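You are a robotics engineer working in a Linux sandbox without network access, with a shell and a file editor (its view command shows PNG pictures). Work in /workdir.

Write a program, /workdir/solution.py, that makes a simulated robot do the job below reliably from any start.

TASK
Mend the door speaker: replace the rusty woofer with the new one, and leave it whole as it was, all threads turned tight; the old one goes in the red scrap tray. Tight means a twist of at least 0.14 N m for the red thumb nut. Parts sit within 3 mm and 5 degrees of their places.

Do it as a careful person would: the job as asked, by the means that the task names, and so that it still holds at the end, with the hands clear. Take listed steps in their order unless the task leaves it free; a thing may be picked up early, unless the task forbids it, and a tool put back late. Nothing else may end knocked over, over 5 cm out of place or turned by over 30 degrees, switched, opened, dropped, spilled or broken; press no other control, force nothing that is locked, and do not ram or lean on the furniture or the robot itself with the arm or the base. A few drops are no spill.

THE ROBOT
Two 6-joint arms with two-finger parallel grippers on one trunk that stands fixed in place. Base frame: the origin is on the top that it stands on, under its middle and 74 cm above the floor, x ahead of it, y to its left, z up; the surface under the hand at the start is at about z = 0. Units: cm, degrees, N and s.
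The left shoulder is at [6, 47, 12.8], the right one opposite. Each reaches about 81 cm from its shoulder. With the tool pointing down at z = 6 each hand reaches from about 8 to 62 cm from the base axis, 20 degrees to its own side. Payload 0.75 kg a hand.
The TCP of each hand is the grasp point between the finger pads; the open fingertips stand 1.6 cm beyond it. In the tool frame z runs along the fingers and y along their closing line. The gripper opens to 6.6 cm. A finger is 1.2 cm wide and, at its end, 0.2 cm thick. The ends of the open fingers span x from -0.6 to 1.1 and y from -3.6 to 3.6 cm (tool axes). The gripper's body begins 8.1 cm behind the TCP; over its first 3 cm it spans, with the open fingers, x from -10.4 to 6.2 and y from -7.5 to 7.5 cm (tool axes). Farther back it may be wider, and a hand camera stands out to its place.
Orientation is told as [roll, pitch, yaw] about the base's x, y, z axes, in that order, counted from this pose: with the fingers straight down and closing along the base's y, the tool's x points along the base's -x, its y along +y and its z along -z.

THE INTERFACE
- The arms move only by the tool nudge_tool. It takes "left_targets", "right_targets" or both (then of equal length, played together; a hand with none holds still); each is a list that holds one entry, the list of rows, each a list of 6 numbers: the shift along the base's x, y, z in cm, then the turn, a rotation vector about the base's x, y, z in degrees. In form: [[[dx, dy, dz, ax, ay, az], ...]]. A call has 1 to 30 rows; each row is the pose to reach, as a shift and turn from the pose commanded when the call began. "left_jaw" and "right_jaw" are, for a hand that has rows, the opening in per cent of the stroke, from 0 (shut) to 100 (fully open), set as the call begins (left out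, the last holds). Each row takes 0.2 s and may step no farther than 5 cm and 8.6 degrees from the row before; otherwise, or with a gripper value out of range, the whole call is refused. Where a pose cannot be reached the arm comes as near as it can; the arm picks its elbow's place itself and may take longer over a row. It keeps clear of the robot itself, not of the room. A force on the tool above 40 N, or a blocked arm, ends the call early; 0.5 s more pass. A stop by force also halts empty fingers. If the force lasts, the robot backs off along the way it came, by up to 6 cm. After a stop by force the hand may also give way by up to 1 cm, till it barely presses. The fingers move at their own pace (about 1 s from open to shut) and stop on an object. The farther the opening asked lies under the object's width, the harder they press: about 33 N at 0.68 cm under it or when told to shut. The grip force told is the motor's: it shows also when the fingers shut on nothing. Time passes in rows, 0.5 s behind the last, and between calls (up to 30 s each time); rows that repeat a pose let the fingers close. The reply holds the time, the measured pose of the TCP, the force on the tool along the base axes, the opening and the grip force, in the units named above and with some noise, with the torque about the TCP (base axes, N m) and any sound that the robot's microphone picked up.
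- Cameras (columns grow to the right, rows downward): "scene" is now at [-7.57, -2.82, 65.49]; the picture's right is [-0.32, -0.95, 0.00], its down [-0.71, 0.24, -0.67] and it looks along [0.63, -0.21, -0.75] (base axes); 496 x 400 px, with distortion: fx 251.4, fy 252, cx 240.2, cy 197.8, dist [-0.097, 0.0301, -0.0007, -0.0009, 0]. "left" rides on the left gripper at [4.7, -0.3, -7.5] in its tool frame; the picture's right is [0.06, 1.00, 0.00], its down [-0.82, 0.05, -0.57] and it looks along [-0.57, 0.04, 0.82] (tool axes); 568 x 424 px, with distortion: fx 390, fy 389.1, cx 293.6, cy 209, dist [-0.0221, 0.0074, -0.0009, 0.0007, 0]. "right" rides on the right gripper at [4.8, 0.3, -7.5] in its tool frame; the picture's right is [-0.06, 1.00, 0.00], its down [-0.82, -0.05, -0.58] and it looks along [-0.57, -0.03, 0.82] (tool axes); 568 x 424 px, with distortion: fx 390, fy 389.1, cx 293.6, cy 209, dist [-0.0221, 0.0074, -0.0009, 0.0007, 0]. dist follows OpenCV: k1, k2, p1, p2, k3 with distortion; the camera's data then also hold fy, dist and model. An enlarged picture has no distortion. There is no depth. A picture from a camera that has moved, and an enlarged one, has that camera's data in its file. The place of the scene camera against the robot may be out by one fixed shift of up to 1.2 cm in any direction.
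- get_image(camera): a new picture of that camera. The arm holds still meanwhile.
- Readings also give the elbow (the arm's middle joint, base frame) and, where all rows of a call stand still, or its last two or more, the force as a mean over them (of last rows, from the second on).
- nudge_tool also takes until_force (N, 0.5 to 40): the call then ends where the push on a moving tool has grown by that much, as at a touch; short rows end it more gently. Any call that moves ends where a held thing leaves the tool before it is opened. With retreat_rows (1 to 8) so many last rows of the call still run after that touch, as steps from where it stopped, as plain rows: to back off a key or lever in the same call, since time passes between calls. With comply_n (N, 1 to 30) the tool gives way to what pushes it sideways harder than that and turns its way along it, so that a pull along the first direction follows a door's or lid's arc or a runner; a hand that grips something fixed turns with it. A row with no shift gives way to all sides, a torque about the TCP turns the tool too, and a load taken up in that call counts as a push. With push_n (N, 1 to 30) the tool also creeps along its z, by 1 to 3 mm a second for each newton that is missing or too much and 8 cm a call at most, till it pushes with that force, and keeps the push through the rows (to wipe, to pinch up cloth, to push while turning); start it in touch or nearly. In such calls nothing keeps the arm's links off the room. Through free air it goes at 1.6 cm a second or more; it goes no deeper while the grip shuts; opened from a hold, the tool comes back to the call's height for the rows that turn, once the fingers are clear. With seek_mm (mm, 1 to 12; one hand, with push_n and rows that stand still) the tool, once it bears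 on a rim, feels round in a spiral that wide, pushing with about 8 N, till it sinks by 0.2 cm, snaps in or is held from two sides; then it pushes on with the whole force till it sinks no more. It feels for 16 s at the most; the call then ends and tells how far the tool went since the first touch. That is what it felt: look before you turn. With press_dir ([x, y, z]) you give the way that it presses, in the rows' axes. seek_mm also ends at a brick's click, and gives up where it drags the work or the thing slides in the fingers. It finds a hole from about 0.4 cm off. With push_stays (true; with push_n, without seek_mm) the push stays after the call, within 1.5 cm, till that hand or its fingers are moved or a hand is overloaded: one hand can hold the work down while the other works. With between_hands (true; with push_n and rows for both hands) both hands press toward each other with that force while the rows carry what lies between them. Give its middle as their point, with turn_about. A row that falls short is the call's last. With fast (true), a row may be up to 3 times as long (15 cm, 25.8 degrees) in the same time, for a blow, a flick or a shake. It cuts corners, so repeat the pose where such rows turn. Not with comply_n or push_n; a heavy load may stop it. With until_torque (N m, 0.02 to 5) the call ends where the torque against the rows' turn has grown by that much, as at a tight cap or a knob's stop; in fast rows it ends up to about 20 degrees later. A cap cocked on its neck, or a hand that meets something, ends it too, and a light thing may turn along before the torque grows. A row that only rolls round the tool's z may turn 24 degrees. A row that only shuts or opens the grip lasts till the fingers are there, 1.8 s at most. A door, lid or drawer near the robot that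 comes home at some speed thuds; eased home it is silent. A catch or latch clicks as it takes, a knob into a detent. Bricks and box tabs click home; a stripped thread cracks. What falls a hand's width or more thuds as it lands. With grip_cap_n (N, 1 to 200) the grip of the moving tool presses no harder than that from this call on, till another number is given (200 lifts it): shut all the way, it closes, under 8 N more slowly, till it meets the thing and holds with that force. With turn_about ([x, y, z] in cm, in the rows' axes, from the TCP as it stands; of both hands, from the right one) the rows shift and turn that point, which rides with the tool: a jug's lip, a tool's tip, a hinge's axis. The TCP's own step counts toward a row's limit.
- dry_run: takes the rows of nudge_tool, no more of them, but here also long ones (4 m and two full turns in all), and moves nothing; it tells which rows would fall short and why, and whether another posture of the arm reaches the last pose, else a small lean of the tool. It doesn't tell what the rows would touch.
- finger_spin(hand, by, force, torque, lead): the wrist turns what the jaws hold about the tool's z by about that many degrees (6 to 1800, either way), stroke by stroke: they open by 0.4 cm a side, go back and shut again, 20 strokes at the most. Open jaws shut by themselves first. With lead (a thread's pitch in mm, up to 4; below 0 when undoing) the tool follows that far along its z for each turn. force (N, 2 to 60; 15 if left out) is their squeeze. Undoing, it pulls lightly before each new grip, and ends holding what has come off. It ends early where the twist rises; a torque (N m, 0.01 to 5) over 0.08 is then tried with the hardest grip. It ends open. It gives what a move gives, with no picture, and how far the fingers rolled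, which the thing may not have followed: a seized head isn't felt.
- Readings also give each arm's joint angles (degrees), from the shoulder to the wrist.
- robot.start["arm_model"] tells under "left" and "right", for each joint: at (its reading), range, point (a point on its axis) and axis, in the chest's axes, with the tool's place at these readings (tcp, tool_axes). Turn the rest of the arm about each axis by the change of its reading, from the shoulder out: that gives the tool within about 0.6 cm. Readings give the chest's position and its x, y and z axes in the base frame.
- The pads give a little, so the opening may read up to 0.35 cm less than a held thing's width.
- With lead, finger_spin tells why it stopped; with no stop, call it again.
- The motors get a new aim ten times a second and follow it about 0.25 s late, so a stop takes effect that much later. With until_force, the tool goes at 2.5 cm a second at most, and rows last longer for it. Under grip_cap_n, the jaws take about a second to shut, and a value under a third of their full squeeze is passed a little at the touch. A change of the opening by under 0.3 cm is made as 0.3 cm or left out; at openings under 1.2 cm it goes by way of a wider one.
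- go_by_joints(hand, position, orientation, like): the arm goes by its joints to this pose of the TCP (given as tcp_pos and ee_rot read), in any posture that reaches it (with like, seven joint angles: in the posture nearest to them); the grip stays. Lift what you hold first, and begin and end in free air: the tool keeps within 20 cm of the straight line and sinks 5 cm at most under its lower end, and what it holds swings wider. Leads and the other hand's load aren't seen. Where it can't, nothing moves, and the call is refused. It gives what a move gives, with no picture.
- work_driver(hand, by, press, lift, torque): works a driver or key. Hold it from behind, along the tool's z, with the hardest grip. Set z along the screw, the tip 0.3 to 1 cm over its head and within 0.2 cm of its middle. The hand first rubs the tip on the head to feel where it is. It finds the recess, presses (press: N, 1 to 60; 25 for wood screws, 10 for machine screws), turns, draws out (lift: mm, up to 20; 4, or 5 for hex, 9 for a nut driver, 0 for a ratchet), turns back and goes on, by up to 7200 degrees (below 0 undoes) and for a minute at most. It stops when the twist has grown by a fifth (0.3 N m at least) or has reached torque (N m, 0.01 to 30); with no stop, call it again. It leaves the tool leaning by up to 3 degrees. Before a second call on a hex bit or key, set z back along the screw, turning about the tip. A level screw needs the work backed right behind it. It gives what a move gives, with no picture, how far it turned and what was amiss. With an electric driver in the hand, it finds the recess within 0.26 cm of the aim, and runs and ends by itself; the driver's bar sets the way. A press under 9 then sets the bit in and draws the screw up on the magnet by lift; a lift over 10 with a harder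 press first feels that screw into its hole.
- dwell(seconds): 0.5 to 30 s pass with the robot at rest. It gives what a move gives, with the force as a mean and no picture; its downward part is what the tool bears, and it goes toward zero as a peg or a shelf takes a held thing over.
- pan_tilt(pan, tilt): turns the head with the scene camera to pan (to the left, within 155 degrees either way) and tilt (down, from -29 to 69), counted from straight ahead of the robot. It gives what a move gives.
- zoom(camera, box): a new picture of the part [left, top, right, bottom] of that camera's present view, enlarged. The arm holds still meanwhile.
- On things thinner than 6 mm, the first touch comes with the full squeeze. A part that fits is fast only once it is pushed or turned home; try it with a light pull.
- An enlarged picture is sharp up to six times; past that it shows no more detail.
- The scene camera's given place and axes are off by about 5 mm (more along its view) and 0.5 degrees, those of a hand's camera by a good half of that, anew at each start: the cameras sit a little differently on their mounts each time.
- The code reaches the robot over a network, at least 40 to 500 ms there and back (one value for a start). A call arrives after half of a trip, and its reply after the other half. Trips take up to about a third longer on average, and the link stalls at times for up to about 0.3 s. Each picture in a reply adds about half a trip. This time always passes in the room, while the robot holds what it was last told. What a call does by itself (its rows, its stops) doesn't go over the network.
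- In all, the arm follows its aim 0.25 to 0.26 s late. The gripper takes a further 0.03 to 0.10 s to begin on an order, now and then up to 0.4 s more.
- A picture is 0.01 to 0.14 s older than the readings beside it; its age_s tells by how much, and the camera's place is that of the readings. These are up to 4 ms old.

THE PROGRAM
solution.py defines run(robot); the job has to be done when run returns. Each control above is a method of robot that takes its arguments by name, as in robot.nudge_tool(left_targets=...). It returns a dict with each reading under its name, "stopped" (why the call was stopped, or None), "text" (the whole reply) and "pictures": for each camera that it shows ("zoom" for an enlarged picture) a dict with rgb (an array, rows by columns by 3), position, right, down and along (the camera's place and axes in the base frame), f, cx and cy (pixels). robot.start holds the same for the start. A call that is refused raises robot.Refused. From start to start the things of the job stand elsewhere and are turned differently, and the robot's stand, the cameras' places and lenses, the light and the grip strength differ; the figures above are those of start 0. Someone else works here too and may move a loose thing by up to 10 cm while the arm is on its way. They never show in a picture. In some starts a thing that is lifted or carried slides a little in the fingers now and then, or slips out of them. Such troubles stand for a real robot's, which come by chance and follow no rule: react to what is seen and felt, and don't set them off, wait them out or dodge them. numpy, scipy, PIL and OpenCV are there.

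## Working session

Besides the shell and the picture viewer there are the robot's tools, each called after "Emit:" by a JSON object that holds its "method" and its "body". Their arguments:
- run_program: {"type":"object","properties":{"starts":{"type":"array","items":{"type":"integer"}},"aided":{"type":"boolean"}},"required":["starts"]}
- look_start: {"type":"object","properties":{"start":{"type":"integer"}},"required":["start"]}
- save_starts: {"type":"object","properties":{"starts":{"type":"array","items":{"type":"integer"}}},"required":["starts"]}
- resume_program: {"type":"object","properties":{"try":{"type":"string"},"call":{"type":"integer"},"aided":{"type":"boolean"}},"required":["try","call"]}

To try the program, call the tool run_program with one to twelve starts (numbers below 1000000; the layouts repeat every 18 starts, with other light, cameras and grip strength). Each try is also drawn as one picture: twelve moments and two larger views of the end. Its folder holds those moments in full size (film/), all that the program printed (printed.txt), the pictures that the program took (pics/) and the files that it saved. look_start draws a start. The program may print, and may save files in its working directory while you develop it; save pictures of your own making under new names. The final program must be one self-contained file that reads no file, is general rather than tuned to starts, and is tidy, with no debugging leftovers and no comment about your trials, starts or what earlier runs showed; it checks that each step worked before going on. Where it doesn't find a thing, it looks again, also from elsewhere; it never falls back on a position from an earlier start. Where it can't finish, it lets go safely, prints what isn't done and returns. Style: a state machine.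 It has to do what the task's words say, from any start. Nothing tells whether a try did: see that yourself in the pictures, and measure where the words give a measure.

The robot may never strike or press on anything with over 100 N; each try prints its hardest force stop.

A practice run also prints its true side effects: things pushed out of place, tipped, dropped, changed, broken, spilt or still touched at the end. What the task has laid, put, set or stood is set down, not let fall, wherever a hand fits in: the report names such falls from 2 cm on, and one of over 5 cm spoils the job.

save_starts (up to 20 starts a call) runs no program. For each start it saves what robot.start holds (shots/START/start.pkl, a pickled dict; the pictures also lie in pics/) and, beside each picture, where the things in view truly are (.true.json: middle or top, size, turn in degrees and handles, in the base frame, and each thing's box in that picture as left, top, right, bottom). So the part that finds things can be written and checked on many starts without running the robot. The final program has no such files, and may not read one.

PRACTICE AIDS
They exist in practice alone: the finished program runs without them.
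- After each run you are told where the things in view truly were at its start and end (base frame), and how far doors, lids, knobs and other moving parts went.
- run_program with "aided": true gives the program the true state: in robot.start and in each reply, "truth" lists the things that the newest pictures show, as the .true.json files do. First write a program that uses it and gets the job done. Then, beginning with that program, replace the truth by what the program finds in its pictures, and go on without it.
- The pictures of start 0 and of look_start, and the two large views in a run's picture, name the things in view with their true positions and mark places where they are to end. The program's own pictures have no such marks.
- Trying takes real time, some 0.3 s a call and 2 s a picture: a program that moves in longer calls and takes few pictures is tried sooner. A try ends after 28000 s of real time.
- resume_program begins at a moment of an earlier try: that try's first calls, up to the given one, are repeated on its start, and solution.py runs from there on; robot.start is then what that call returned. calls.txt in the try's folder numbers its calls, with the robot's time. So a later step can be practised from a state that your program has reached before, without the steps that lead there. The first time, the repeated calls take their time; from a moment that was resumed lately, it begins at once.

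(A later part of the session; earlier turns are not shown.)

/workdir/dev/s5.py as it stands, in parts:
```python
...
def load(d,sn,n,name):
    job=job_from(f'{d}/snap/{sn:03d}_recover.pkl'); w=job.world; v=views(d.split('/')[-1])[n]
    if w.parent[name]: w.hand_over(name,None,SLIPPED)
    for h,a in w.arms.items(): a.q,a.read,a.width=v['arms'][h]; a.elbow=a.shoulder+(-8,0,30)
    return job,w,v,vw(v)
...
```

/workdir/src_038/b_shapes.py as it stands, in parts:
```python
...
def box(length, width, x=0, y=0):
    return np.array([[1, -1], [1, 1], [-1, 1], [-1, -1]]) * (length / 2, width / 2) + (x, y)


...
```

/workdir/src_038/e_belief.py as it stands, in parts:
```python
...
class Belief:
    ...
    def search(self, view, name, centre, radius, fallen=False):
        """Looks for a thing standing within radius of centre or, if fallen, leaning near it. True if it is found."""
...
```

Emit:
{"method": "run_program", "body": {"starts": [1012,1013,1014,1015,1016,1017,1018,1019,1020,1021,1022,1023]}}

```text
start 1012: the program ran to its end; ended at 979 s after 539 calls; force stops 0; side effects: none; picture: runs/038_start1012/film.png
truly, at the start (base frame, cm): new woofer middle [29.3, 11.8, 3.6], turned 80.0 degrees; grey splash cover middle [28.8, -14.8, 8.1], turned -90.0 degrees; scrap top [32.8, -39.1, 1.6], turned -90.0 degrees; speaker baffle middle [28.8, -14.8, 3.5], turned -90.0 degrees; green work board middle [30.8, -14.8, 0.6], turned -90.0 degrees; red scrap tray middle [32.8, -39.1, 2.6], turned -90.0 degrees; speaker leaflet middle [57.1, -11.4, 13.3], turned -88.0 degrees; green work shorts middle [28.2, 33.1, 3.4], its own corners (two of the hem, then the upper outer ends) [[27.2, 28.5, 0.1], [40.1, 29.4, 0.1], [40.0, 39.9, 0.5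], [25.2, 42.4, 0.2]], the middle of its top edge [35.8, 35.1, 0.1], 18% lying open
truly, at the end (base frame, cm): new woofer middle [28.4, -15.3, 6.7], turned -90.0 degrees; grey splash cover middle [28.4, -15.3, 8.1], turned -90.0 degrees; rusty woofer middle [33.0, -39.2, 4.0], turned -90.0 degrees; scrap top [32.8, -39.1, 1.6], turned -90.0 degrees; green work shorts middle [28.2, 33.1, 3.4], its own corners (two of the hem, then the upper outer ends) [[27.2, 28.5, 0.1], [40.1, 29.4, 0.1], [40.0, 39.9, 0.5], [25.2, 42.4, 0.2]], the middle of its top edge [35.8, 35.1, 0.1], 18% lying open; red scrap tray middle [32.8, -39.1, 2.6], turned -90.0 degrees; speaker baffle middle [28.4, -15.3, 3.5], turned -90.0 degrees; green work board middle [30.8, -14.8, 0.6], turned -90.0 degrees
Setback in fetch: the new woofer is not where it was
The speaker is mended.

start 1013: the program ran to its end; ended at 930 s after 517 calls; force stops 0; side effects: none; picture: runs/038_start1013/film.png
truly, at the start (base frame, cm): new woofer middle [28.2, 11.7, 3.6], turned 76.0 degrees; grey splash cover middle [28.8, -14.8, 8.1], turned -90.0 degrees; scrap top [32.8, -39.1, 1.6], turned -90.0 degrees; speaker baffle middle [28.8, -14.8, 3.5], turned -90.0 degrees; green work board middle [30.8, -14.8, 0.6], turned -90.0 degrees; speaker leaflet middle [57.2, -12.6, 13.3], turned -87.0 degrees; red scrap tray middle [32.8, -39.1, 2.6], turned -90.0 degrees; green work shorts middle [28.2, 33.1, 3.4], its own corners (two of the hem, then the upper outer ends) [[27.2, 28.5, 0.1], [40.1, 29.4, 0.1], [40.0, 39.8, 0.5], [25.2, 42.4, 0.2]], the middle of its top edge [35.8, 35.1, 0.1], 18% lying open
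truly, at the end (base frame, cm): new woofer middle [28.7, -15.2, 6.7], turned -90.0 degrees; grey splash cover middle [28.6, -15.2, 8.1], turned -90.0 degrees; rusty woofer middle [32.9, -39.2, 4.0], turned -90.0 degrees; scrap top [32.8, -39.1, 1.6], turned -90.0 degrees; green work shorts middle [28.2, 33.1, 3.4], its own corners (two of the hem, then the upper outer ends) [[27.2, 28.5, 0.1], [40.1, 29.4, 0.1], [40.0, 39.8, 0.5], [25.2, 42.4, 0.2]], the middle of its top edge [35.8, 35.1, 0.1], 18% lying open; red scrap tray middle [32.8, -39.1, 2.6], turned -90.0 degrees; speaker baffle middle [28.6, -15.2, 3.5], turned -90.0 degrees; green work board middle [30.8, -14.8, 0.6], turned -90.0 degrees
The speaker is mended.

start 1014: the program ran to its end; ended at 887 s after 543 calls; force stops 0; side effects: none; picture: runs/038_start1014/film.png
truly, at the start (base frame, cm): new woofer middle [37.5, 7.2, 3.6], turned 41.0 degrees; grey splash cover middle [33.8, -14.8, 8.1], turned -90.0 degrees; scrap top [37.8, -39.1, 1.6], turned -90.0 degrees; speaker baffle middle [33.8, -14.8, 3.5], turned -90.0 degrees; green work board middle [35.8, -14.8, 0.6], turned -90.0 degrees; red scrap tray middle [37.8, -39.1, 2.6], turned -90.0 degrees; green work shorts middle [33.2, 33.1, 3.4], its own corners (two of the hem, then the upper outer ends) [[32.2, 28.5, 0.1], [45.1, 29.4, 0.1], [45.0, 39.8, 0.5], [30.2, 42.4, 0.2]], the middle of its top edge [40.8, 35.1, 0.1], 18% lying open; speaker leaflet middle [61.2, -20.2, 13.3], turned -90.0 degrees
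truly, at the end (base frame, cm): new woofer middle [33.2, -15.0, 6.7], turned -91.0 degrees; grey splash cover middle [33.2, -15.0, 8.1], turned -91.0 degrees; rusty woofer middle [38.0, -39.2, 4.0], turned -92.0 degrees; scrap top [37.8, -39.1, 1.6], turned -90.0 degrees; green work shorts middle [33.2, 33.1, 3.4], its own corners (two of the hem, then the upper outer ends) [[32.2, 28.5, 0.1], [45.1, 29.4, 0.1], [45.0, 39.8, 0.5], [30.2, 42.4, 0.2]], the middle of its top edge [40.8, 35.1, 0.1], 18% lying open; red scrap tray middle [37.8, -39.1, 2.6], turned -90.0 degrees; speaker baffle middle [33.2, -15.0, 3.5], turned -91.0 degrees; green work board middle [35.8, -14.8, 0.6], turned -90.0 degrees
The speaker is mended.

start 1015: the program ran to its end; ended at 865 s after 534 calls; force stops 0; side effects: none; picture: runs/038_start1015/film.png
truly, at the start (base frame, cm): new woofer middle [36.5, 17.8, 3.6], turned 113.0 degrees; grey splash cover middle [33.8, -9.8, 8.1], turned -90.0 degrees; scrap top [37.8, -34.1, 1.6], turned -90.0 degrees; speaker baffle middle [33.8, -9.8, 3.5], turned -90.0 degrees; red scrap tray middle [37.8, -34.1, 2.6], turned -90.0 degrees; green work board middle [35.8, -9.8, 0.6], turned -90.0 degrees; speaker leaflet middle [61.9, -7.3, 13.3], turned -91.0 degrees; green work shorts middle [33.2, 38.1, 3.4], its own corners (two of the hem, then the upper outer ends) [[32.2, 33.5, 0.1], [45.1, 34.4, 0.1], [45.0, 44.8, 0.5], [30.2, 47.4, 0.2]], the middle of its top edge [40.8, 40.1, 0.1], 18% lying open
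truly, at the end (base frame, cm): new woofer middle [33.3, -10.2, 6.7], turned -90.0 degrees; grey splash cover middle [33.2, -10.3, 8.1], turned -90.0 degrees; rusty woofer middle [38.3, -34.3, 4.0], turned -90.0 degrees; scrap top [37.8, -34.1, 1.6], turned -90.0 degrees; green work shorts middle [33.2, 38.1, 3.4], its own corners (two of the hem, then the upper outer ends) [[32.2, 33.5, 0.1], [45.1, 34.4, 0.1], [45.0, 44.8, 0.5], [30.2, 47.4, 0.2]], the middle of its top edge [40.8, 40.1, 0.1], 18% lying open; red scrap tray middle [37.8, -34.1, 2.6], turned -90.0 degrees; speaker baffle middle [33.2, -10.3, 3.5], turned -90.0 degrees; green work board middle [35.8, -9.8, 0.6], turned -90.0 degrees
The speaker is mended.

start 1016: the program ran to its end; ended at 901 s after 563 calls; force stops 0; side effects: none; picture: runs/038_start1016/film.png
truly, at the start (base frame, cm): new woofer middle [31.6, 10.1, 3.6], turned 19.0 degrees; grey splash cover middle [33.8, -9.8, 8.1], turned -90.0 degrees; scrap top [37.8, -34.1, 1.6], turned -90.0 degrees; speaker baffle middle [33.8, -9.8, 3.5], turned -90.0 degrees; green work board middle [35.8, -9.8, 0.6], turned -90.0 degrees; red scrap tray middle [37.8, -34.1, 2.6], turned -90.0 degrees; speaker leaflet middle [62.6, -8.6, 13.3], turned -88.0 degrees; green work shorts middle [33.2, 38.1, 3.4], its own corners (two of the hem, then the upper outer ends) [[32.2, 33.5, 0.1], [45.1, 34.4, 0.1], [45.0, 44.9, 0.5], [30.2, 47.4, 0.2]], the middle of its top edge [40.8, 40.1, 0.1], 18% lying open
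truly, at the end (base frame, cm): new woofer middle [33.6, -9.9, 6.7], turned -91.0 degrees; grey splash cover middle [33.6, -10.0, 8.1], turned -91.0 degrees; rusty woofer middle [38.3, -34.2, 4.0], turned -90.0 degrees; scrap top [37.8, -34.1, 1.6], turned -90.0 degrees; green work shorts middle [33.2, 38.1, 3.4], its own corners (two of the hem, then the upper outer ends) [[32.2, 33.5, 0.1], [45.1, 34.4, 0.1], [45.0, 44.9, 0.5], [30.2, 47.4, 0.2]], the middle of its top edge [40.8, 40.1, 0.1], 18% lying open; red scrap tray middle [37.8, -34.1, 2.6], turned -90.0 degrees; speaker baffle middle [33.6, -10.0, 3.5], turned -91.0 degrees; green work board middle [35.8, -9.8, 0.6], turned -90.0 degrees
The speaker is mended.

start 1017: the program ran to its end; ended at 991 s after 579 calls; force stops 0; side effects: none; picture: runs/038_start1017/film.png
truly, at the start (base frame, cm): new woofer middle [38.4, 10.8, 3.6], turned 36.0 degrees; grey splash cover middle [33.8, -14.8, 8.1], turned -90.0 degrees; scrap top [37.8, -39.1, 1.6], turned -90.0 degrees; speaker baffle middle [33.8, -14.8, 3.5], turned -90.0 degrees; red scrap tray middle [37.8, -39.1, 2.6], turned -90.0 degrees; green work board middle [35.8, -14.8, 0.6], turned -90.0 degrees; green work shorts middle [33.2, 33.1, 3.4], its own corners (two of the hem, then the upper outer ends) [[32.2, 28.5, 0.1], [45.1, 29.4, 0.1], [45.0, 39.9, 0.5], [30.2, 42.4, 0.2]], the middle of its top edge [40.8, 35.1, 0.1], 18% lying open; speaker leaflet middle [63.0, -13.8, 13.3], turned -90.0 degrees
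truly, at the end (base frame, cm): new woofer middle [33.1, -15.1, 6.7], turned -90.0 degrees; grey splash cover middle [33.1, -15.1, 8.1], turned -90.0 degrees; rusty woofer middle [38.0, -39.1, 4.0], turned -91.0 degrees; scrap top [37.8, -39.1, 1.6], turned -90.0 degrees; green work shorts middle [33.2, 33.1, 3.4], its own corners (two of the hem, then the upper outer ends) [[32.2, 28.5, 0.1], [45.1, 29.4, 0.1], [45.0, 39.9, 0.5], [30.2, 42.4, 0.2]], the middle of its top edge [40.8, 35.1, 0.1], 18% lying open; red scrap tray middle [37.8, -39.1, 2.6], turned -90.0 degrees; speaker baffle middle [33.1, -15.1, 3.5], turned -90.0 degrees; green work board middle [35.8, -14.8, 0.6], turned -90.0 degrees
Setback in close: the cover is not where it was
The speaker is mended.

start 1018: the program ran to its end; ended at 762 s after 509 calls; force stops 0; side effects: none; picture: runs/038_start1018/film.png
truly, at the start (base frame, cm): new woofer middle [39.4, 12.3, 3.6], turned 81.0 degrees; grey splash cover middle [33.8, -14.8, 8.1], turned -90.0 degrees; scrap top [37.8, -39.1, 1.6], turned -90.0 degrees; red scrap tray middle [37.8, -39.1, 2.6], turned -90.0 degrees; speaker baffle middle [33.8, -14.8, 3.5], turned -90.0 degrees; green work board middle [35.8, -14.8, 0.6], turned -90.0 degrees; speaker leaflet middle [62.3, -9.7, 13.3], turned -88.0 degrees; green work shorts middle [33.2, 33.1, 3.4], its own corners (two of the hem, then the upper outer ends) [[32.2, 28.5, 0.1], [45.1, 29.4, 0.1], [45.0, 39.8, 0.5], [30.2, 42.4, 0.2]], the middle of its top edge [40.8, 35.1, 0.1], 18% lying open
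truly, at the end (base frame, cm): new woofer middle [33.3, -15.1, 6.7], turned -92.0 degrees; grey splash cover middle [33.4, -15.1, 8.1], turned -92.0 degrees; rusty woofer middle [37.9, -39.2, 4.0], turned -92.0 degrees; scrap top [37.8, -39.1, 1.6], turned -90.0 degrees; green work shorts middle [33.2, 33.1, 3.4], its own corners (two of the hem, then the upper outer ends) [[32.2, 28.5, 0.1], [45.1, 29.4, 0.1], [45.0, 39.8, 0.5], [30.2, 42.4, 0.2]], the middle of its top edge [40.8, 35.1, 0.1], 18% lying open; red scrap tray middle [37.8, -39.1, 2.6], turned -90.0 degrees; speaker baffle middle [33.4, -15.1, 3.5], turned -92.0 degrees; green work board middle [35.8, -14.8, 0.6], turned -90.0 degrees
The speaker is mended.

start 1019: the program ran to its end; ended at 788 s after 511 calls; force stops 0; side effects: none; picture: runs/038_start1019/film.png
truly, at the start (base frame, cm): new woofer middle [35.4, 10.4, 3.6], turned -63.0 degrees; grey splash cover middle [33.8, -14.8, 8.1], turned -90.0 degrees; scrap top [37.8, -39.1, 1.6], turned -90.0 degrees; red scrap tray middle [37.8, -39.1, 2.6], turned -90.0 degrees; speaker baffle middle [33.8, -14.8, 3.5], turned -90.0 degrees; green work board middle [35.8, -14.8, 0.6], turned -90.0 degrees; speaker leaflet middle [62.6, -16.6, 13.3], turned -89.0 degrees; green work shorts middle [33.2, 33.1, 3.4], its own corners (two of the hem, then the upper outer ends) [[32.2, 28.5, 0.1], [45.1, 29.4, 0.1], [45.0, 39.8, 0.5], [30.2, 42.4, 0.2]], the middle of its top edge [40.8, 35.1, 0.1], 18% lying open
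truly, at the end (base frame, cm): new woofer middle [33.0, -15.4, 6.7], turned -92.0 degrees; grey splash cover middle [33.0, -15.4, 8.1], turned -92.0 degrees; rusty woofer middle [38.4, -39.3, 4.0], turned -91.0 degrees; scrap top [37.9, -39.1, 1.6], turned -90.0 degrees; green work shorts middle [33.2, 33.1, 3.4], its own corners (two of the hem, then the upper outer ends) [[32.2, 28.5, 0.1], [45.1, 29.4, 0.1], [45.0, 39.8, 0.5], [30.2, 42.4, 0.2]], the middle of its top edge [40.8, 35.1, 0.1], 18% lying open; red scrap tray middle [37.9, -39.1, 2.6], turned -90.0 degrees; speaker baffle middle [33.0, -15.4, 3.5], turned -92.0 degrees; green work board middle [35.8, -14.8, 0.6], turned -90.0 degrees
The speaker is mended.

start 1020: the program ran to its end; ended at 858 s after 541 calls; force stops 0; side effects: none; picture: runs/038_start1020/film.png
truly, at the start (base frame, cm): new woofer middle [33.4, 6.0, 3.6], turned 26.0 degrees; grey splash cover middle [28.8, -14.8, 8.1], turned -90.0 degrees; scrap top [32.8, -39.1, 1.6], turned -90.0 degrees; red scrap tray middle [32.8, -39.1, 2.6], turned -90.0 degrees; green work shorts middle [28.2, 33.1, 3.4], its own corners (two of the hem, then the upper outer ends) [[27.2, 28.5, 0.1], [40.1, 29.4, 0.1], [40.0, 39.8, 0.5], [25.2, 42.4, 0.2]], the middle of its top edge [35.8, 35.1, 0.1], 18% lying open; speaker baffle middle [28.8, -14.8, 3.5], turned -90.0 degrees; green work board middle [30.8, -14.8, 0.6], turned -90.0 degrees; speaker leaflet middle [56.8, -14.9, 13.3], turned -90.0 degrees
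truly, at the end (base frame, cm): new woofer middle [28.3, -15.1, 6.7], turned -89.0 degrees; grey splash cover middle [28.3, -15.1, 8.1], turned -89.0 degrees; rusty woofer middle [33.1, -39.2, 4.0], turned -91.0 degrees; scrap top [32.8, -39.1, 1.6], turned -90.0 degrees; green work shorts middle [28.2, 33.1, 3.4], its own corners (two of the hem, then the upper outer ends) [[27.2, 28.5, 0.1], [40.1, 29.4, 0.1], [40.0, 39.8, 0.5], [25.2, 42.4, 0.2]], the middle of its top edge [35.8, 35.1, 0.1], 18% lying open; red scrap tray middle [32.8, -39.1, 2.6], turned -90.0 degrees; speaker baffle middle [28.3, -15.1, 3.5], turned -89.0 degrees; green work board middle [30.8, -14.8, 0.6], turned -90.0 degrees; speaker leaflet middle [56.8, -14.9, 13.3], turned -90.0 degrees
Setback in scrap: the rusty woofer is not where it was
Setback in recover: stopped in row 1 (right hand): the held thing left the tool; the commanded pose is now the measured one
The speaker is mended.

start 1021: the program ran to its end; ended at 844 s after 497 calls; force stops 0; side effects: none; picture: runs/038_start1021/film.png
truly, at the start (base frame, cm): new woofer middle [37.7, 13.9, 3.6], turned -150.0 degrees; grey splash cover middle [33.8, -9.8, 8.1], turned -90.0 degrees; scrap top [37.8, -34.1, 1.6], turned -90.0 degrees; speaker baffle middle [33.8, -9.8, 3.5], turned -90.0 degrees; red scrap tray middle [37.8, -34.1, 2.6], turned -90.0 degrees; green work board middle [35.8, -9.8, 0.6], turned -90.0 degrees; speaker leaflet middle [62.4, -13.2, 13.3], turned -91.0 degrees; green work shorts middle [33.2, 38.1, 3.4], its own corners (two of the hem, then the upper outer ends) [[32.2, 33.5, 0.1], [45.1, 34.4, 0.1], [45.0, 44.8, 0.5], [30.2, 47.4, 0.2]], the middle of its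 top edge [40.8, 40.1, 0.1], 18% lying open
truly, at the end (base frame, cm): new woofer middle [33.5, -9.9, 6.7], turned -90.0 degrees; grey splash cover middle [33.5, -10.0, 8.1], turned -89.0 degrees; rusty woofer middle [37.9, -34.2, 4.0], turned -90.0 degrees; scrap top [37.8, -34.1, 1.6], turned -90.0 degrees; green work shorts middle [33.2, 38.1, 3.4], its own corners (two of the hem, then the upper outer ends) [[32.2, 33.5, 0.1], [45.1, 34.4, 0.1], [45.0, 44.8, 0.5], [30.2, 47.4, 0.2]], the middle of its top edge [40.8, 40.1, 0.1], 18% lying open; red scrap tray middle [37.8, -34.1, 2.6], turned -90.0 degrees; speaker baffle middle [33.5, -10.0, 3.5], turned -90.0 degrees; green work board middle [35.8, -9.8, 0.6], turned -90.0 degrees
The speaker is mended.

start 1022: the program ran to its end; ended at 941 s after 556 calls; force stops 0; side effects: none; picture: runs/038_start1022/film.png
truly, at the start (base frame, cm): new woofer middle [36.2, 12.5, 3.6], turned -171.0 degrees; grey splash cover middle [28.8, -14.8, 8.1], turned -90.0 degrees; scrap top [32.8, -39.1, 1.6], turned -90.0 degrees; green work shorts middle [28.2, 33.1, 3.4], its own corners (two of the hem, then the upper outer ends) [[27.2, 28.5, 0.1], [40.1, 29.4, 0.1], [40.0, 39.9, 0.5], [25.2, 42.4, 0.2]], the middle of its top edge [35.8, 35.1, 0.1], 18% lying open; red scrap tray middle [32.8, -39.1, 2.6], turned -90.0 degrees; speaker baffle middle [28.8, -14.8, 3.5], turned -90.0 degrees; green work board middle [30.8, -14.8, 0.6], turned -90.0 degrees
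truly, at the end (base frame, cm): new woofer middle [28.4, -15.4, 6.7], turned -91.0 degrees; grey splash cover middle [28.4, -15.4, 8.1], turned -91.0 degrees; rusty woofer middle [33.1, -39.2, 4.0], turned -91.0 degrees; scrap top [32.9, -39.0, 1.6], turned -90.0 degrees; green work shorts middle [28.2, 33.1, 3.4], its own corners (two of the hem, then the upper outer ends) [[27.2, 28.5, 0.1], [40.1, 29.4, 0.1], [40.0, 39.9, 0.5], [25.2, 42.4, 0.2]], the middle of its top edge [35.8, 35.1, 0.1], 18% lying open; red scrap tray middle [32.9, -39.0, 2.6], turned -90.0 degrees; speaker baffle middle [28.4, -15.4, 3.5], turned -91.0 degrees; green work board middle [30.8, -14.8, 0.6], turned -90.0 degrees
The speaker is mended.

start 1023: the program ran to its end; ended at 891 s after 490 calls; force stops 0; side effects: none; picture: runs/038_start1023/film.png
truly, at the start (base frame, cm): new woofer middle [35.6, 6.3, 3.6], turned -150.0 degrees; grey splash cover middle [28.8, -14.8, 8.1], turned -90.0 degrees; scrap top [32.8, -39.1, 1.6], turned -90.0 degrees; speaker baffle middle [28.8, -14.8, 3.5], turned -90.0 degrees; green work board middle [30.8, -14.8, 0.6], turned -90.0 degrees; red scrap tray middle [32.8, -39.1, 2.6], turned -90.0 degrees; speaker leaflet middle [57.4, -14.4, 13.3], turned -88.0 degrees; green work shorts middle [28.2, 33.1, 3.4], its own corners (two of the hem, then the upper outer ends) [[27.2, 28.5, 0.1], [40.1, 29.4, 0.1], [40.0, 39.9, 0.5], [25.2, 42.4, 0.2]], the middle of its top edge [35.8, 35.1, 0.1], 18% lying open
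truly, at the end (base frame, cm): new woofer middle [28.6, -15.1, 6.7], turned -91.0 degrees; grey splash cover middle [28.6, -15.2, 8.1], turned -91.0 degrees; rusty woofer middle [33.0, -39.2, 4.0], turned -91.0 degrees; scrap top [32.8, -39.1, 1.6], turned -90.0 degrees; green work shorts middle [28.2, 33.1, 3.4], its own corners (two of the hem, then the upper outer ends) [[27.2, 28.5, 0.1], [40.1, 29.4, 0.1], [40.0, 39.9, 0.5], [25.2, 42.4, 0.2]], the middle of its top edge [35.8, 35.1, 0.1], 18% lying open; red scrap tray middle [32.8, -39.1, 2.6], turned -90.0 degrees; speaker baffle middle [28.6, -15.2, 3.5], turned -91.0 degrees; green work board middle [30.8, -14.8, 0.6], turned -90.0 degrees
The speaker is mended.
```

View /workdir/runs/038_start1020/film.png

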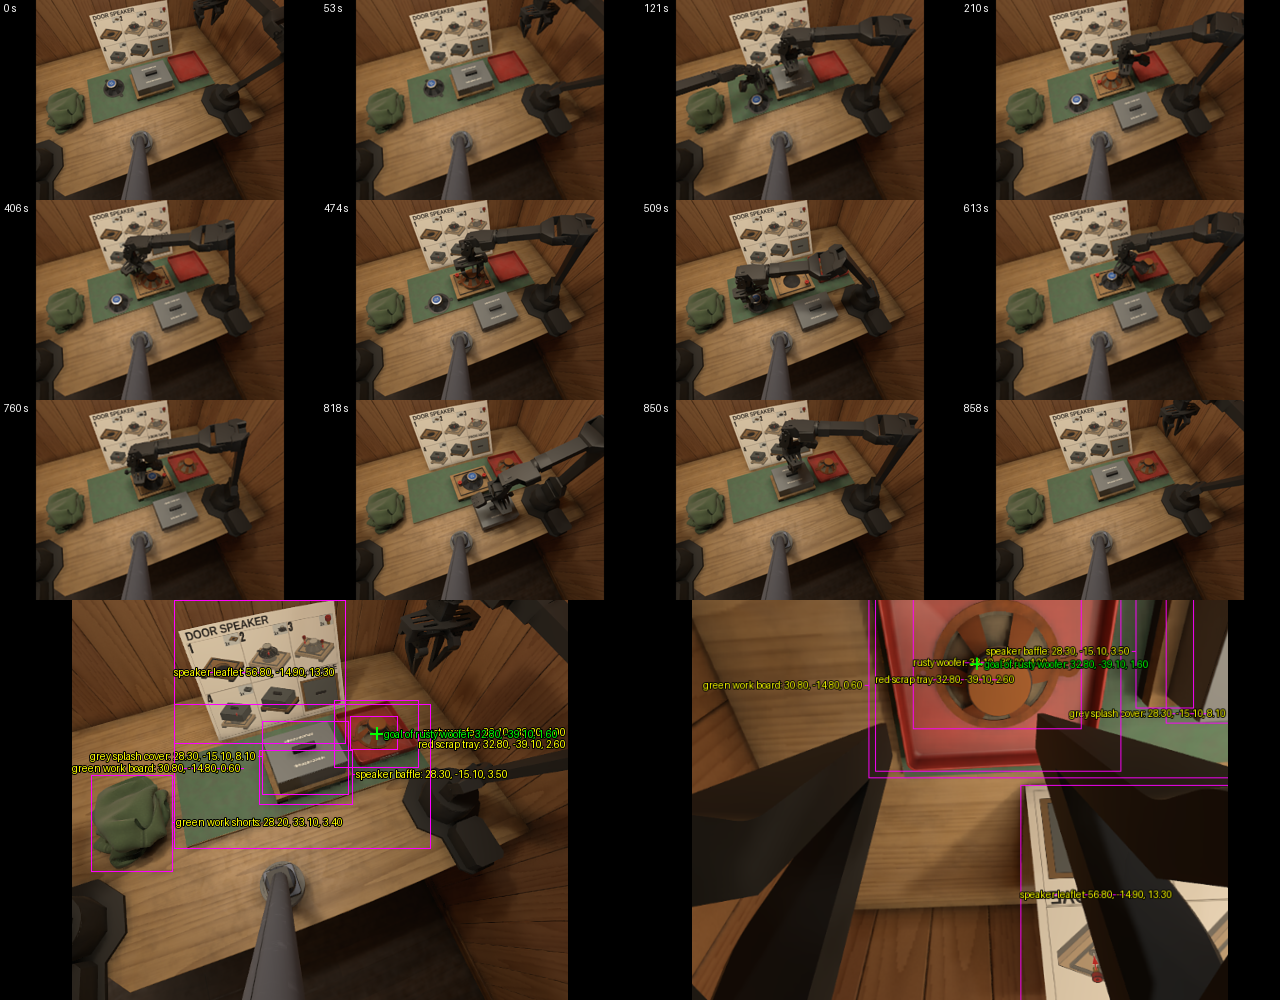

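```bash
cd /workdir/runs/038_start1020; ls; ls pics | wc -l; ls pics | tail -8; ls film; tail -30 calls.txt | cut -c1-200; grep -n "left the tool\|stopped" calls.txt | cut -c1-200 | head
```

```text
calls.txt
film
film.png
pics
printed.txt
solution.py
310
579_scene.json
579_scene.png
580_zoom.json
580_zoom.png
581_scene.json
581_scene.png
582_zoom.json
582_zoom.png
00_0s.png
01_53s.png
02_121s.png
03_210s.png
04_406s.png
05_474s.png
06_509s.png
07_613s.png
08_760s.png
09_818s.png
10_850s.png
11_858s.png
512 817.5 s nudge_tool
513 817.6 s get_image
514 817.9 s get_image
515 820.2 s nudge_tool
516 821.8 s nudge_tool
517 828.5 s nudge_tool
518 831.3 s nudge_tool
519 833.1 s nudge_tool
520 834.3 s nudge_tool
521 834.4 s get_image
522 834.7 s get_image
523 834.9 s zoom
524 836.3 s nudge_tool
525 837.9 s nudge_tool
526 839.3 s nudge_tool
527 839.4 s get_image
528 839.7 s get_image
529 839.8 s zoom
530 843.0 s nudge_tool
531 845.2 s nudge_tool
532 846.0 s nudge_tool
533 847.0 s nudge_tool
534 848.2 s nudge_tool
535 850.2 s nudge_tool
536 850.3 s get_image
537 856.9 s nudge_tool
538 857.0 s get_image
539 857.1 s zoom
540 857.4 s get_image
541 857.5 s zoom
```

```bash
cd /workdir; cat > dev/pre.py <<'E'
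# last right-hand picture after each nut's tightening is hard to index; use the last scene pictures instead
import sys,glob,json,cv2,numpy as np,re
ims=[]
for d in sorted(glob.glob('/workdir/runs/'+sys.argv[1])):
    fs=sorted(glob.glob(d+'/pics/*_scene.png')); best=None
    for f in fs[::-1][:25]:
        im=cv2.imread(f); j=json.load(open(f[:-4]+'.json'))
        hsv=cv2.cvtColor(im,cv2.COLOR_BGR2HSV); blue=((hsv[...,0]>95)&(hsv[...,0]<125)&(hsv[...,1]>70)&(hsv[...,2]>60)).astype(np.uint8)
        n,lab,st,c=cv2.connectedComponentsWithStats(blue)
        if n>1 and st[1:,4].max()>25: best=(f,im,c[1+st[1:,4].argmax()]); break
    f,im,(x,y)=best; x,y=int(x),int(y)+6
    a=cv2.resize(im[y-40:y+40,x-53:x+53],(400,300),interpolation=cv2.INTER_CUBIC); a=(255*(a/255)**0.75).astype(np.uint8)
    cv2.putText(a,d[-4:]+' '+f[-13:-10],(5,20),0,0.6,(255,255,255),2); ims.append(a)
ims+=[ims[0]*0]*(-len(ims)%4)
cv2.imwrite('/tmp/m.png',np.vstack([np.hstack(ims[i:i+4]) for i in range(0,len(ims),4)]))
E
python3 dev/pre.py '038_*'
python3 - <<'E'
import re,glob,numpy as np
rows=[]
for f in sorted(glob.glob('/workdir/runs/03[047]_start*/out.txt')):
    on=False
    for l in open(f):
        if l.startswith('REL bear'):
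            fr=float(l.split()[2]); on=True; T=[]; y0=re.findall(r'\], (-?[\d.]+), ',l)
        elif on and l.startswith('REL tight'):
            on=False
            if 'True' in l: rows.append((f[-19:-8],fr,T))
        elif on and 'nudge' in l: T.append(float(re.search(r'Tz (-?[\d.]+)',l)[1]))
fin=np.array([np.mean(np.abs(T[-3:])) for _,_,T in rows]); fr=np.array([r[1] for r in rows])
print(len(rows),'final twist read',np.percentile(fin,[0,5,50,95,100]).round(2),'friction',np.percentile(fr,[0,50,100]).round(2),'net',np.percentile(fin-fr,[0,50,100]).round(2))
for r in rows[::9]: print(r[0],r[1],r[2][-14:])
E
```

```text
60 final twist read [0.27 0.28 0.31 0.33 0.36] friction [0.02 0.05 0.08] net [0.21 0.25 0.32]
030_start16 0.05 [0.05, 0.03, 0.08, 0.07, -0.01, 0.07, 0.01, 0.04, 0.1, 0.18, 0.26, 0.27, 0.33, 0.32]
030_start20 0.05 [0.02, 0.03, 0.0, 0.03, 0.03, 0.12, 0.12, 0.21, 0.21, 0.22, 0.21, 0.25, 0.29, 0.3]
030_start25 0.05 [0.07, 0.05, 0.06, 0.11, 0.04, 0.07, 0.19, 0.2, 0.23, 0.2, 0.27, 0.3, 0.29, 0.34]
034_start62 0.05 [0.05, 0.05, 0.05, 0.09, 0.04, 0.06, 0.03, 0.0, 0.05, 0.09, 0.24, 0.29, 0.29, 0.34]
034_start67 0.06 [0.02, 0.06, 0.04, 0.06, 0.15, 0.12, 0.17, 0.19, 0.26, 0.19, 0.25, 0.25, 0.32, 0.31]
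034_start71 0.07 [0.05, 0.13, 0.05, 0.07, 0.16, 0.2, 0.18, 0.19, 0.24, 0.24, 0.24, 0.26, 0.29, 0.3]
037_start84 0.03 [-0.01, 0.0, 0.02, 0.05, 0.06, 0.03, 0.09, 0.09, 0.16, 0.25, 0.23, 0.28, 0.26, 0.31]
```

View /tmp/m.png

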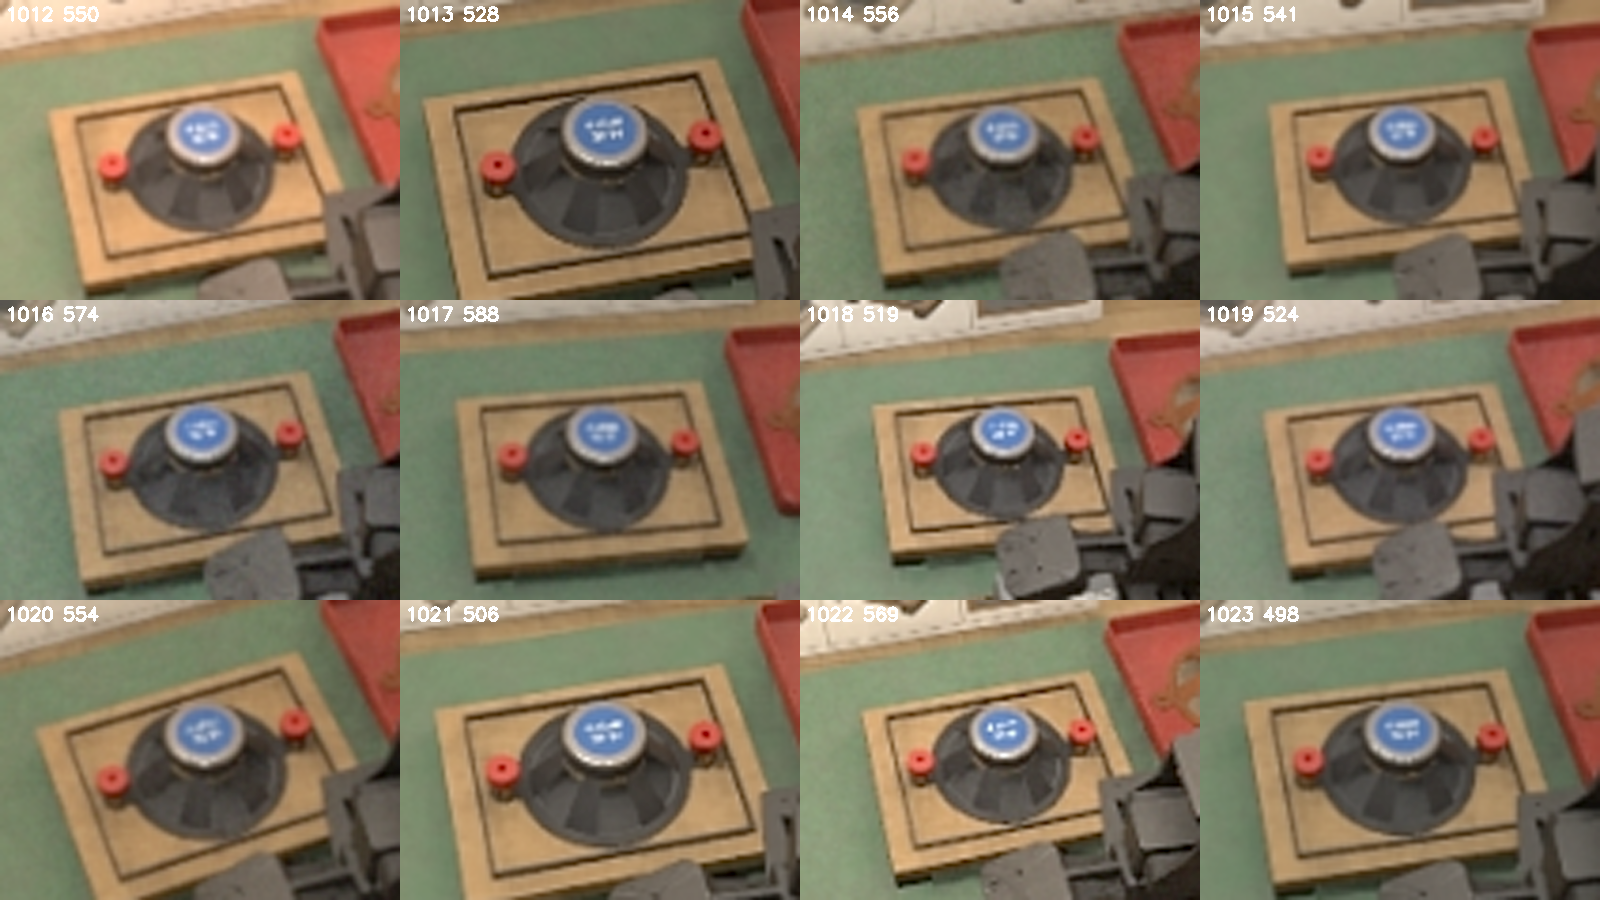

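```bash
cd /workdir; cat > /tmp/u.py <<'E'
import sys,glob,json,cv2,numpy as np
def strip(d,ids,box):
    out=[]
    for f in sorted(glob.glob(f'/workdir/runs/{d}/pics/*.png')):
        n=int(f.split('/')[-1][:3])
        if n in ids:
            im=cv2.imread(f)
            if 'scene' in f: im=im[box[1]:box[3],box[0]:box[2]]
            im=cv2.resize(im,(260,195),interpolation=cv2.INTER_AREA); im=(255*(im/255)**0.75).astype(np.uint8)
            cv2.putText(im,d[-4:]+' '+f.split('/')[-1][:-4],(3,14),0,0.45,(255,255,255),1); out.append(im)
    return out
if __name__=='__main__':
  for d,a,b in (('038_start1012',20,75),('038_start1017',525,600),('038_start1020',255,310)):
    print(d,[f.split('/')[-1][:5] for f in sorted(glob.glob(f'/workdir/runs/{d}/pics/*.png')) if a<=int(f.split('/')[-1][:3])<=b])
E
python3 /tmp/u.py
```

```text
038_start1012 ['021_r', '024_r', '027_r', '030_r', '034_l', '036_l', '039_l', '042_l', '043_s', '045_l', '052_s', '053_z', '054_s', '058_l', '064_r', '066_r']
038_start1017 ['528_r', '534_r', '562_r', '563_s', '566_r', '572_s', '573_z', '574_s', '575_s', '576_z', '579_r', '581_r', '587_s', '588_s', '589_z', '590_r', '596_r', '597_s', '598_z']
038_start1020 ['257_r', '260_r', '268_r', '269_s', '273_r', '275_r', '285_s', '286_z', '287_s', '288_s', '289_z', '291_r', '293_r', '298_s', '299_s', '300_z', '301_r', '306_r', '308_r']
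```

```bash
cd /workdir; ls runs/038_start1012/pics | grep png | sed -n 18,48p | tr '\n' ' '; ls runs/038_start1020/pics | grep png | awk -F_ '$1>305 && $1<345' | tr '\n' ' '; python3 - <<'E'
import sys; sys.path.insert(0,'/tmp')
from u import *
box=(130,60,390,255)
ims=strip('038_start1012',(39,42,45,53,54,58),box)+strip('038_start1017',(562,563,566,573,579,581),box)+strip('038_start1020',(293,298,300,301,306,308),box)
cv2.imwrite('/tmp/m.png',np.vstack([np.hstack(ims[i:i+6]) for i in range(0,len(ims),6)]))
E
```

```text
019_right.png 021_right.png 024_right.png 027_right.png 030_right.png 034_left.png 036_left.png 039_left.png 042_left.png 043_scene.png 045_left.png 052_scene.png 053_zoom.png 054_scene.png 058_left.png 064_right.png 066_right.png 078_right.png 080_scene.png 081_zoom.png 083_scene.png 084_right.png 090_right.png 098_right.png 099_scene.png 100_scene.png 101_zoom.png 105_right.png 108_right.png 112_right.png 119_right.png 306_right.png 308_right.png 315_right.png 316_scene.png 317_zoom.png 318_scene.png 319_scene.png 320_zoom.png 322_right.png 324_right.png 328_scene.png 329_scene.png 330_zoom.png 331_right.png 338_right.png 
```

View /tmp/m.png

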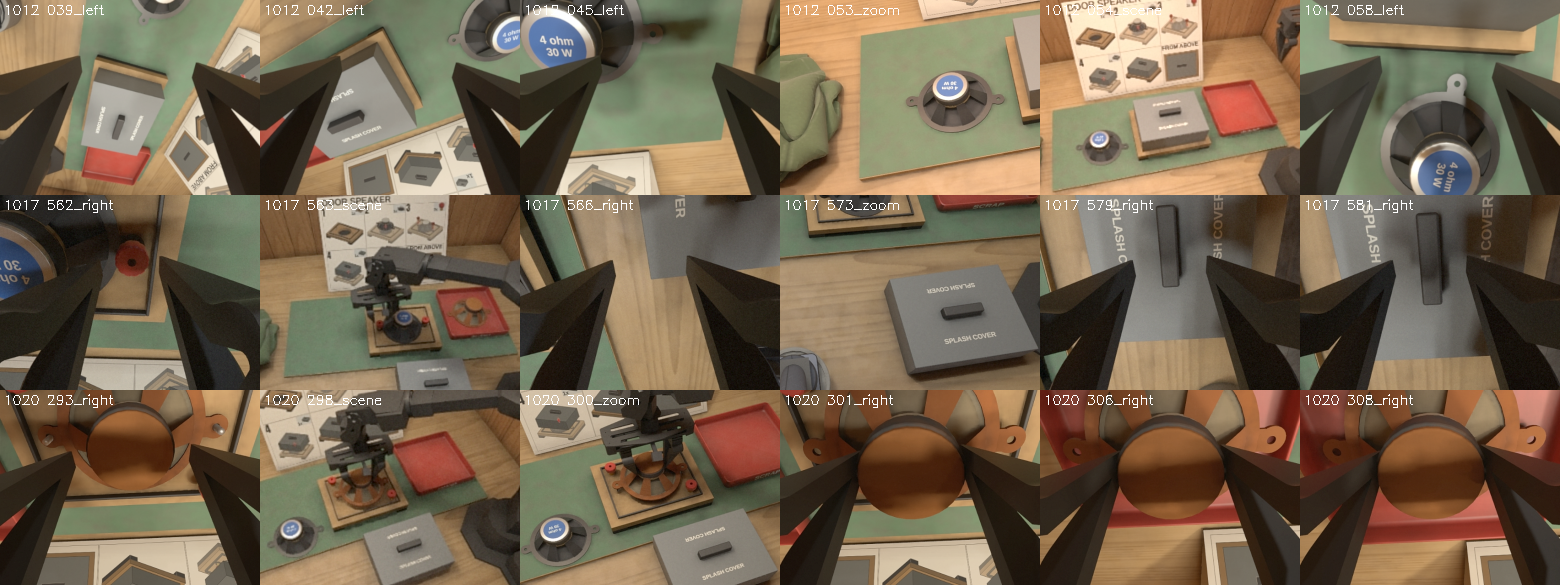

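```bash
cd /workdir; ls runs/038_start1020/pics | grep png | awk -F_ '$1>235 && $1<292' | tr '\n' ' '; python3 - <<'E'
import sys; sys.path.insert(0,'/tmp')
from u import *
box=(130,60,390,255)
ims=strip('038_start1020',(273,275,285,286,287,289,291,293,308,315,317,320,322,324,330),box)
ims+=[ims[0]*0]*(-len(ims)%5)
cv2.imwrite('/tmp/m.png',np.vstack([np.hstack(ims[i:i+5]) for i in range(0,len(ims),5)]))
E
```

```text
240_right.png 246_right.png 253_right.png 257_right.png 260_right.png 268_right.png 269_scene.png 273_right.png 275_right.png 285_scene.png 286_zoom.png 287_scene.png 288_scene.png 289_zoom.png 291_right.png 
```

View /tmp/m.png

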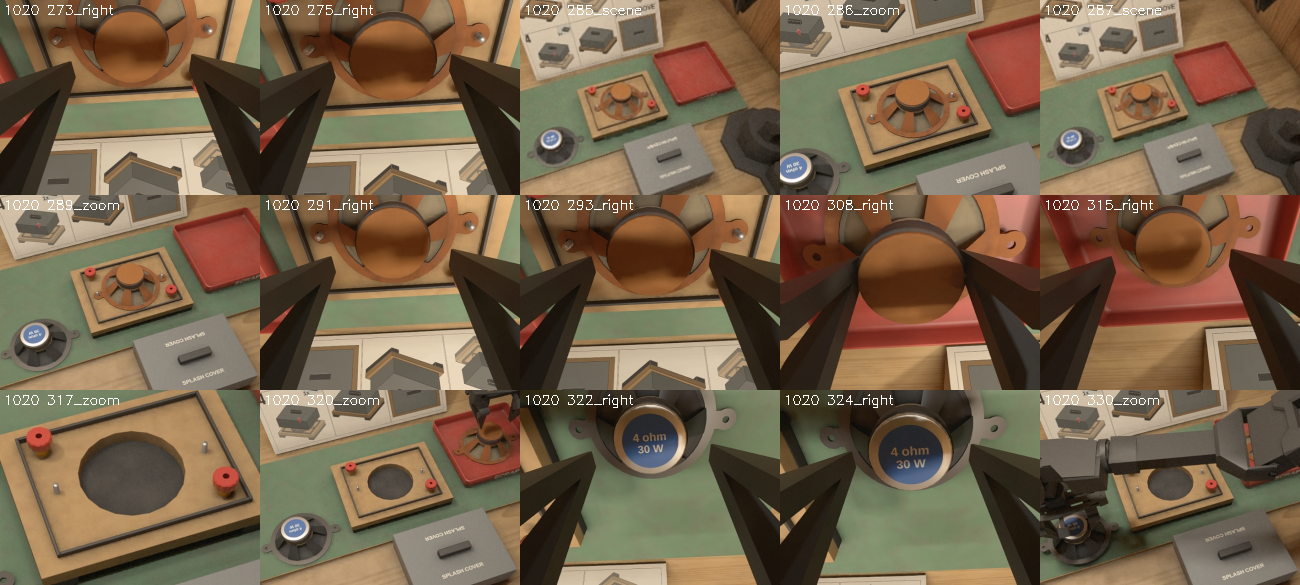

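```bash
cd /workdir; md5sum solution.py
```

```text
5c647b2e70c65441551b95607763c681  solution.py
```

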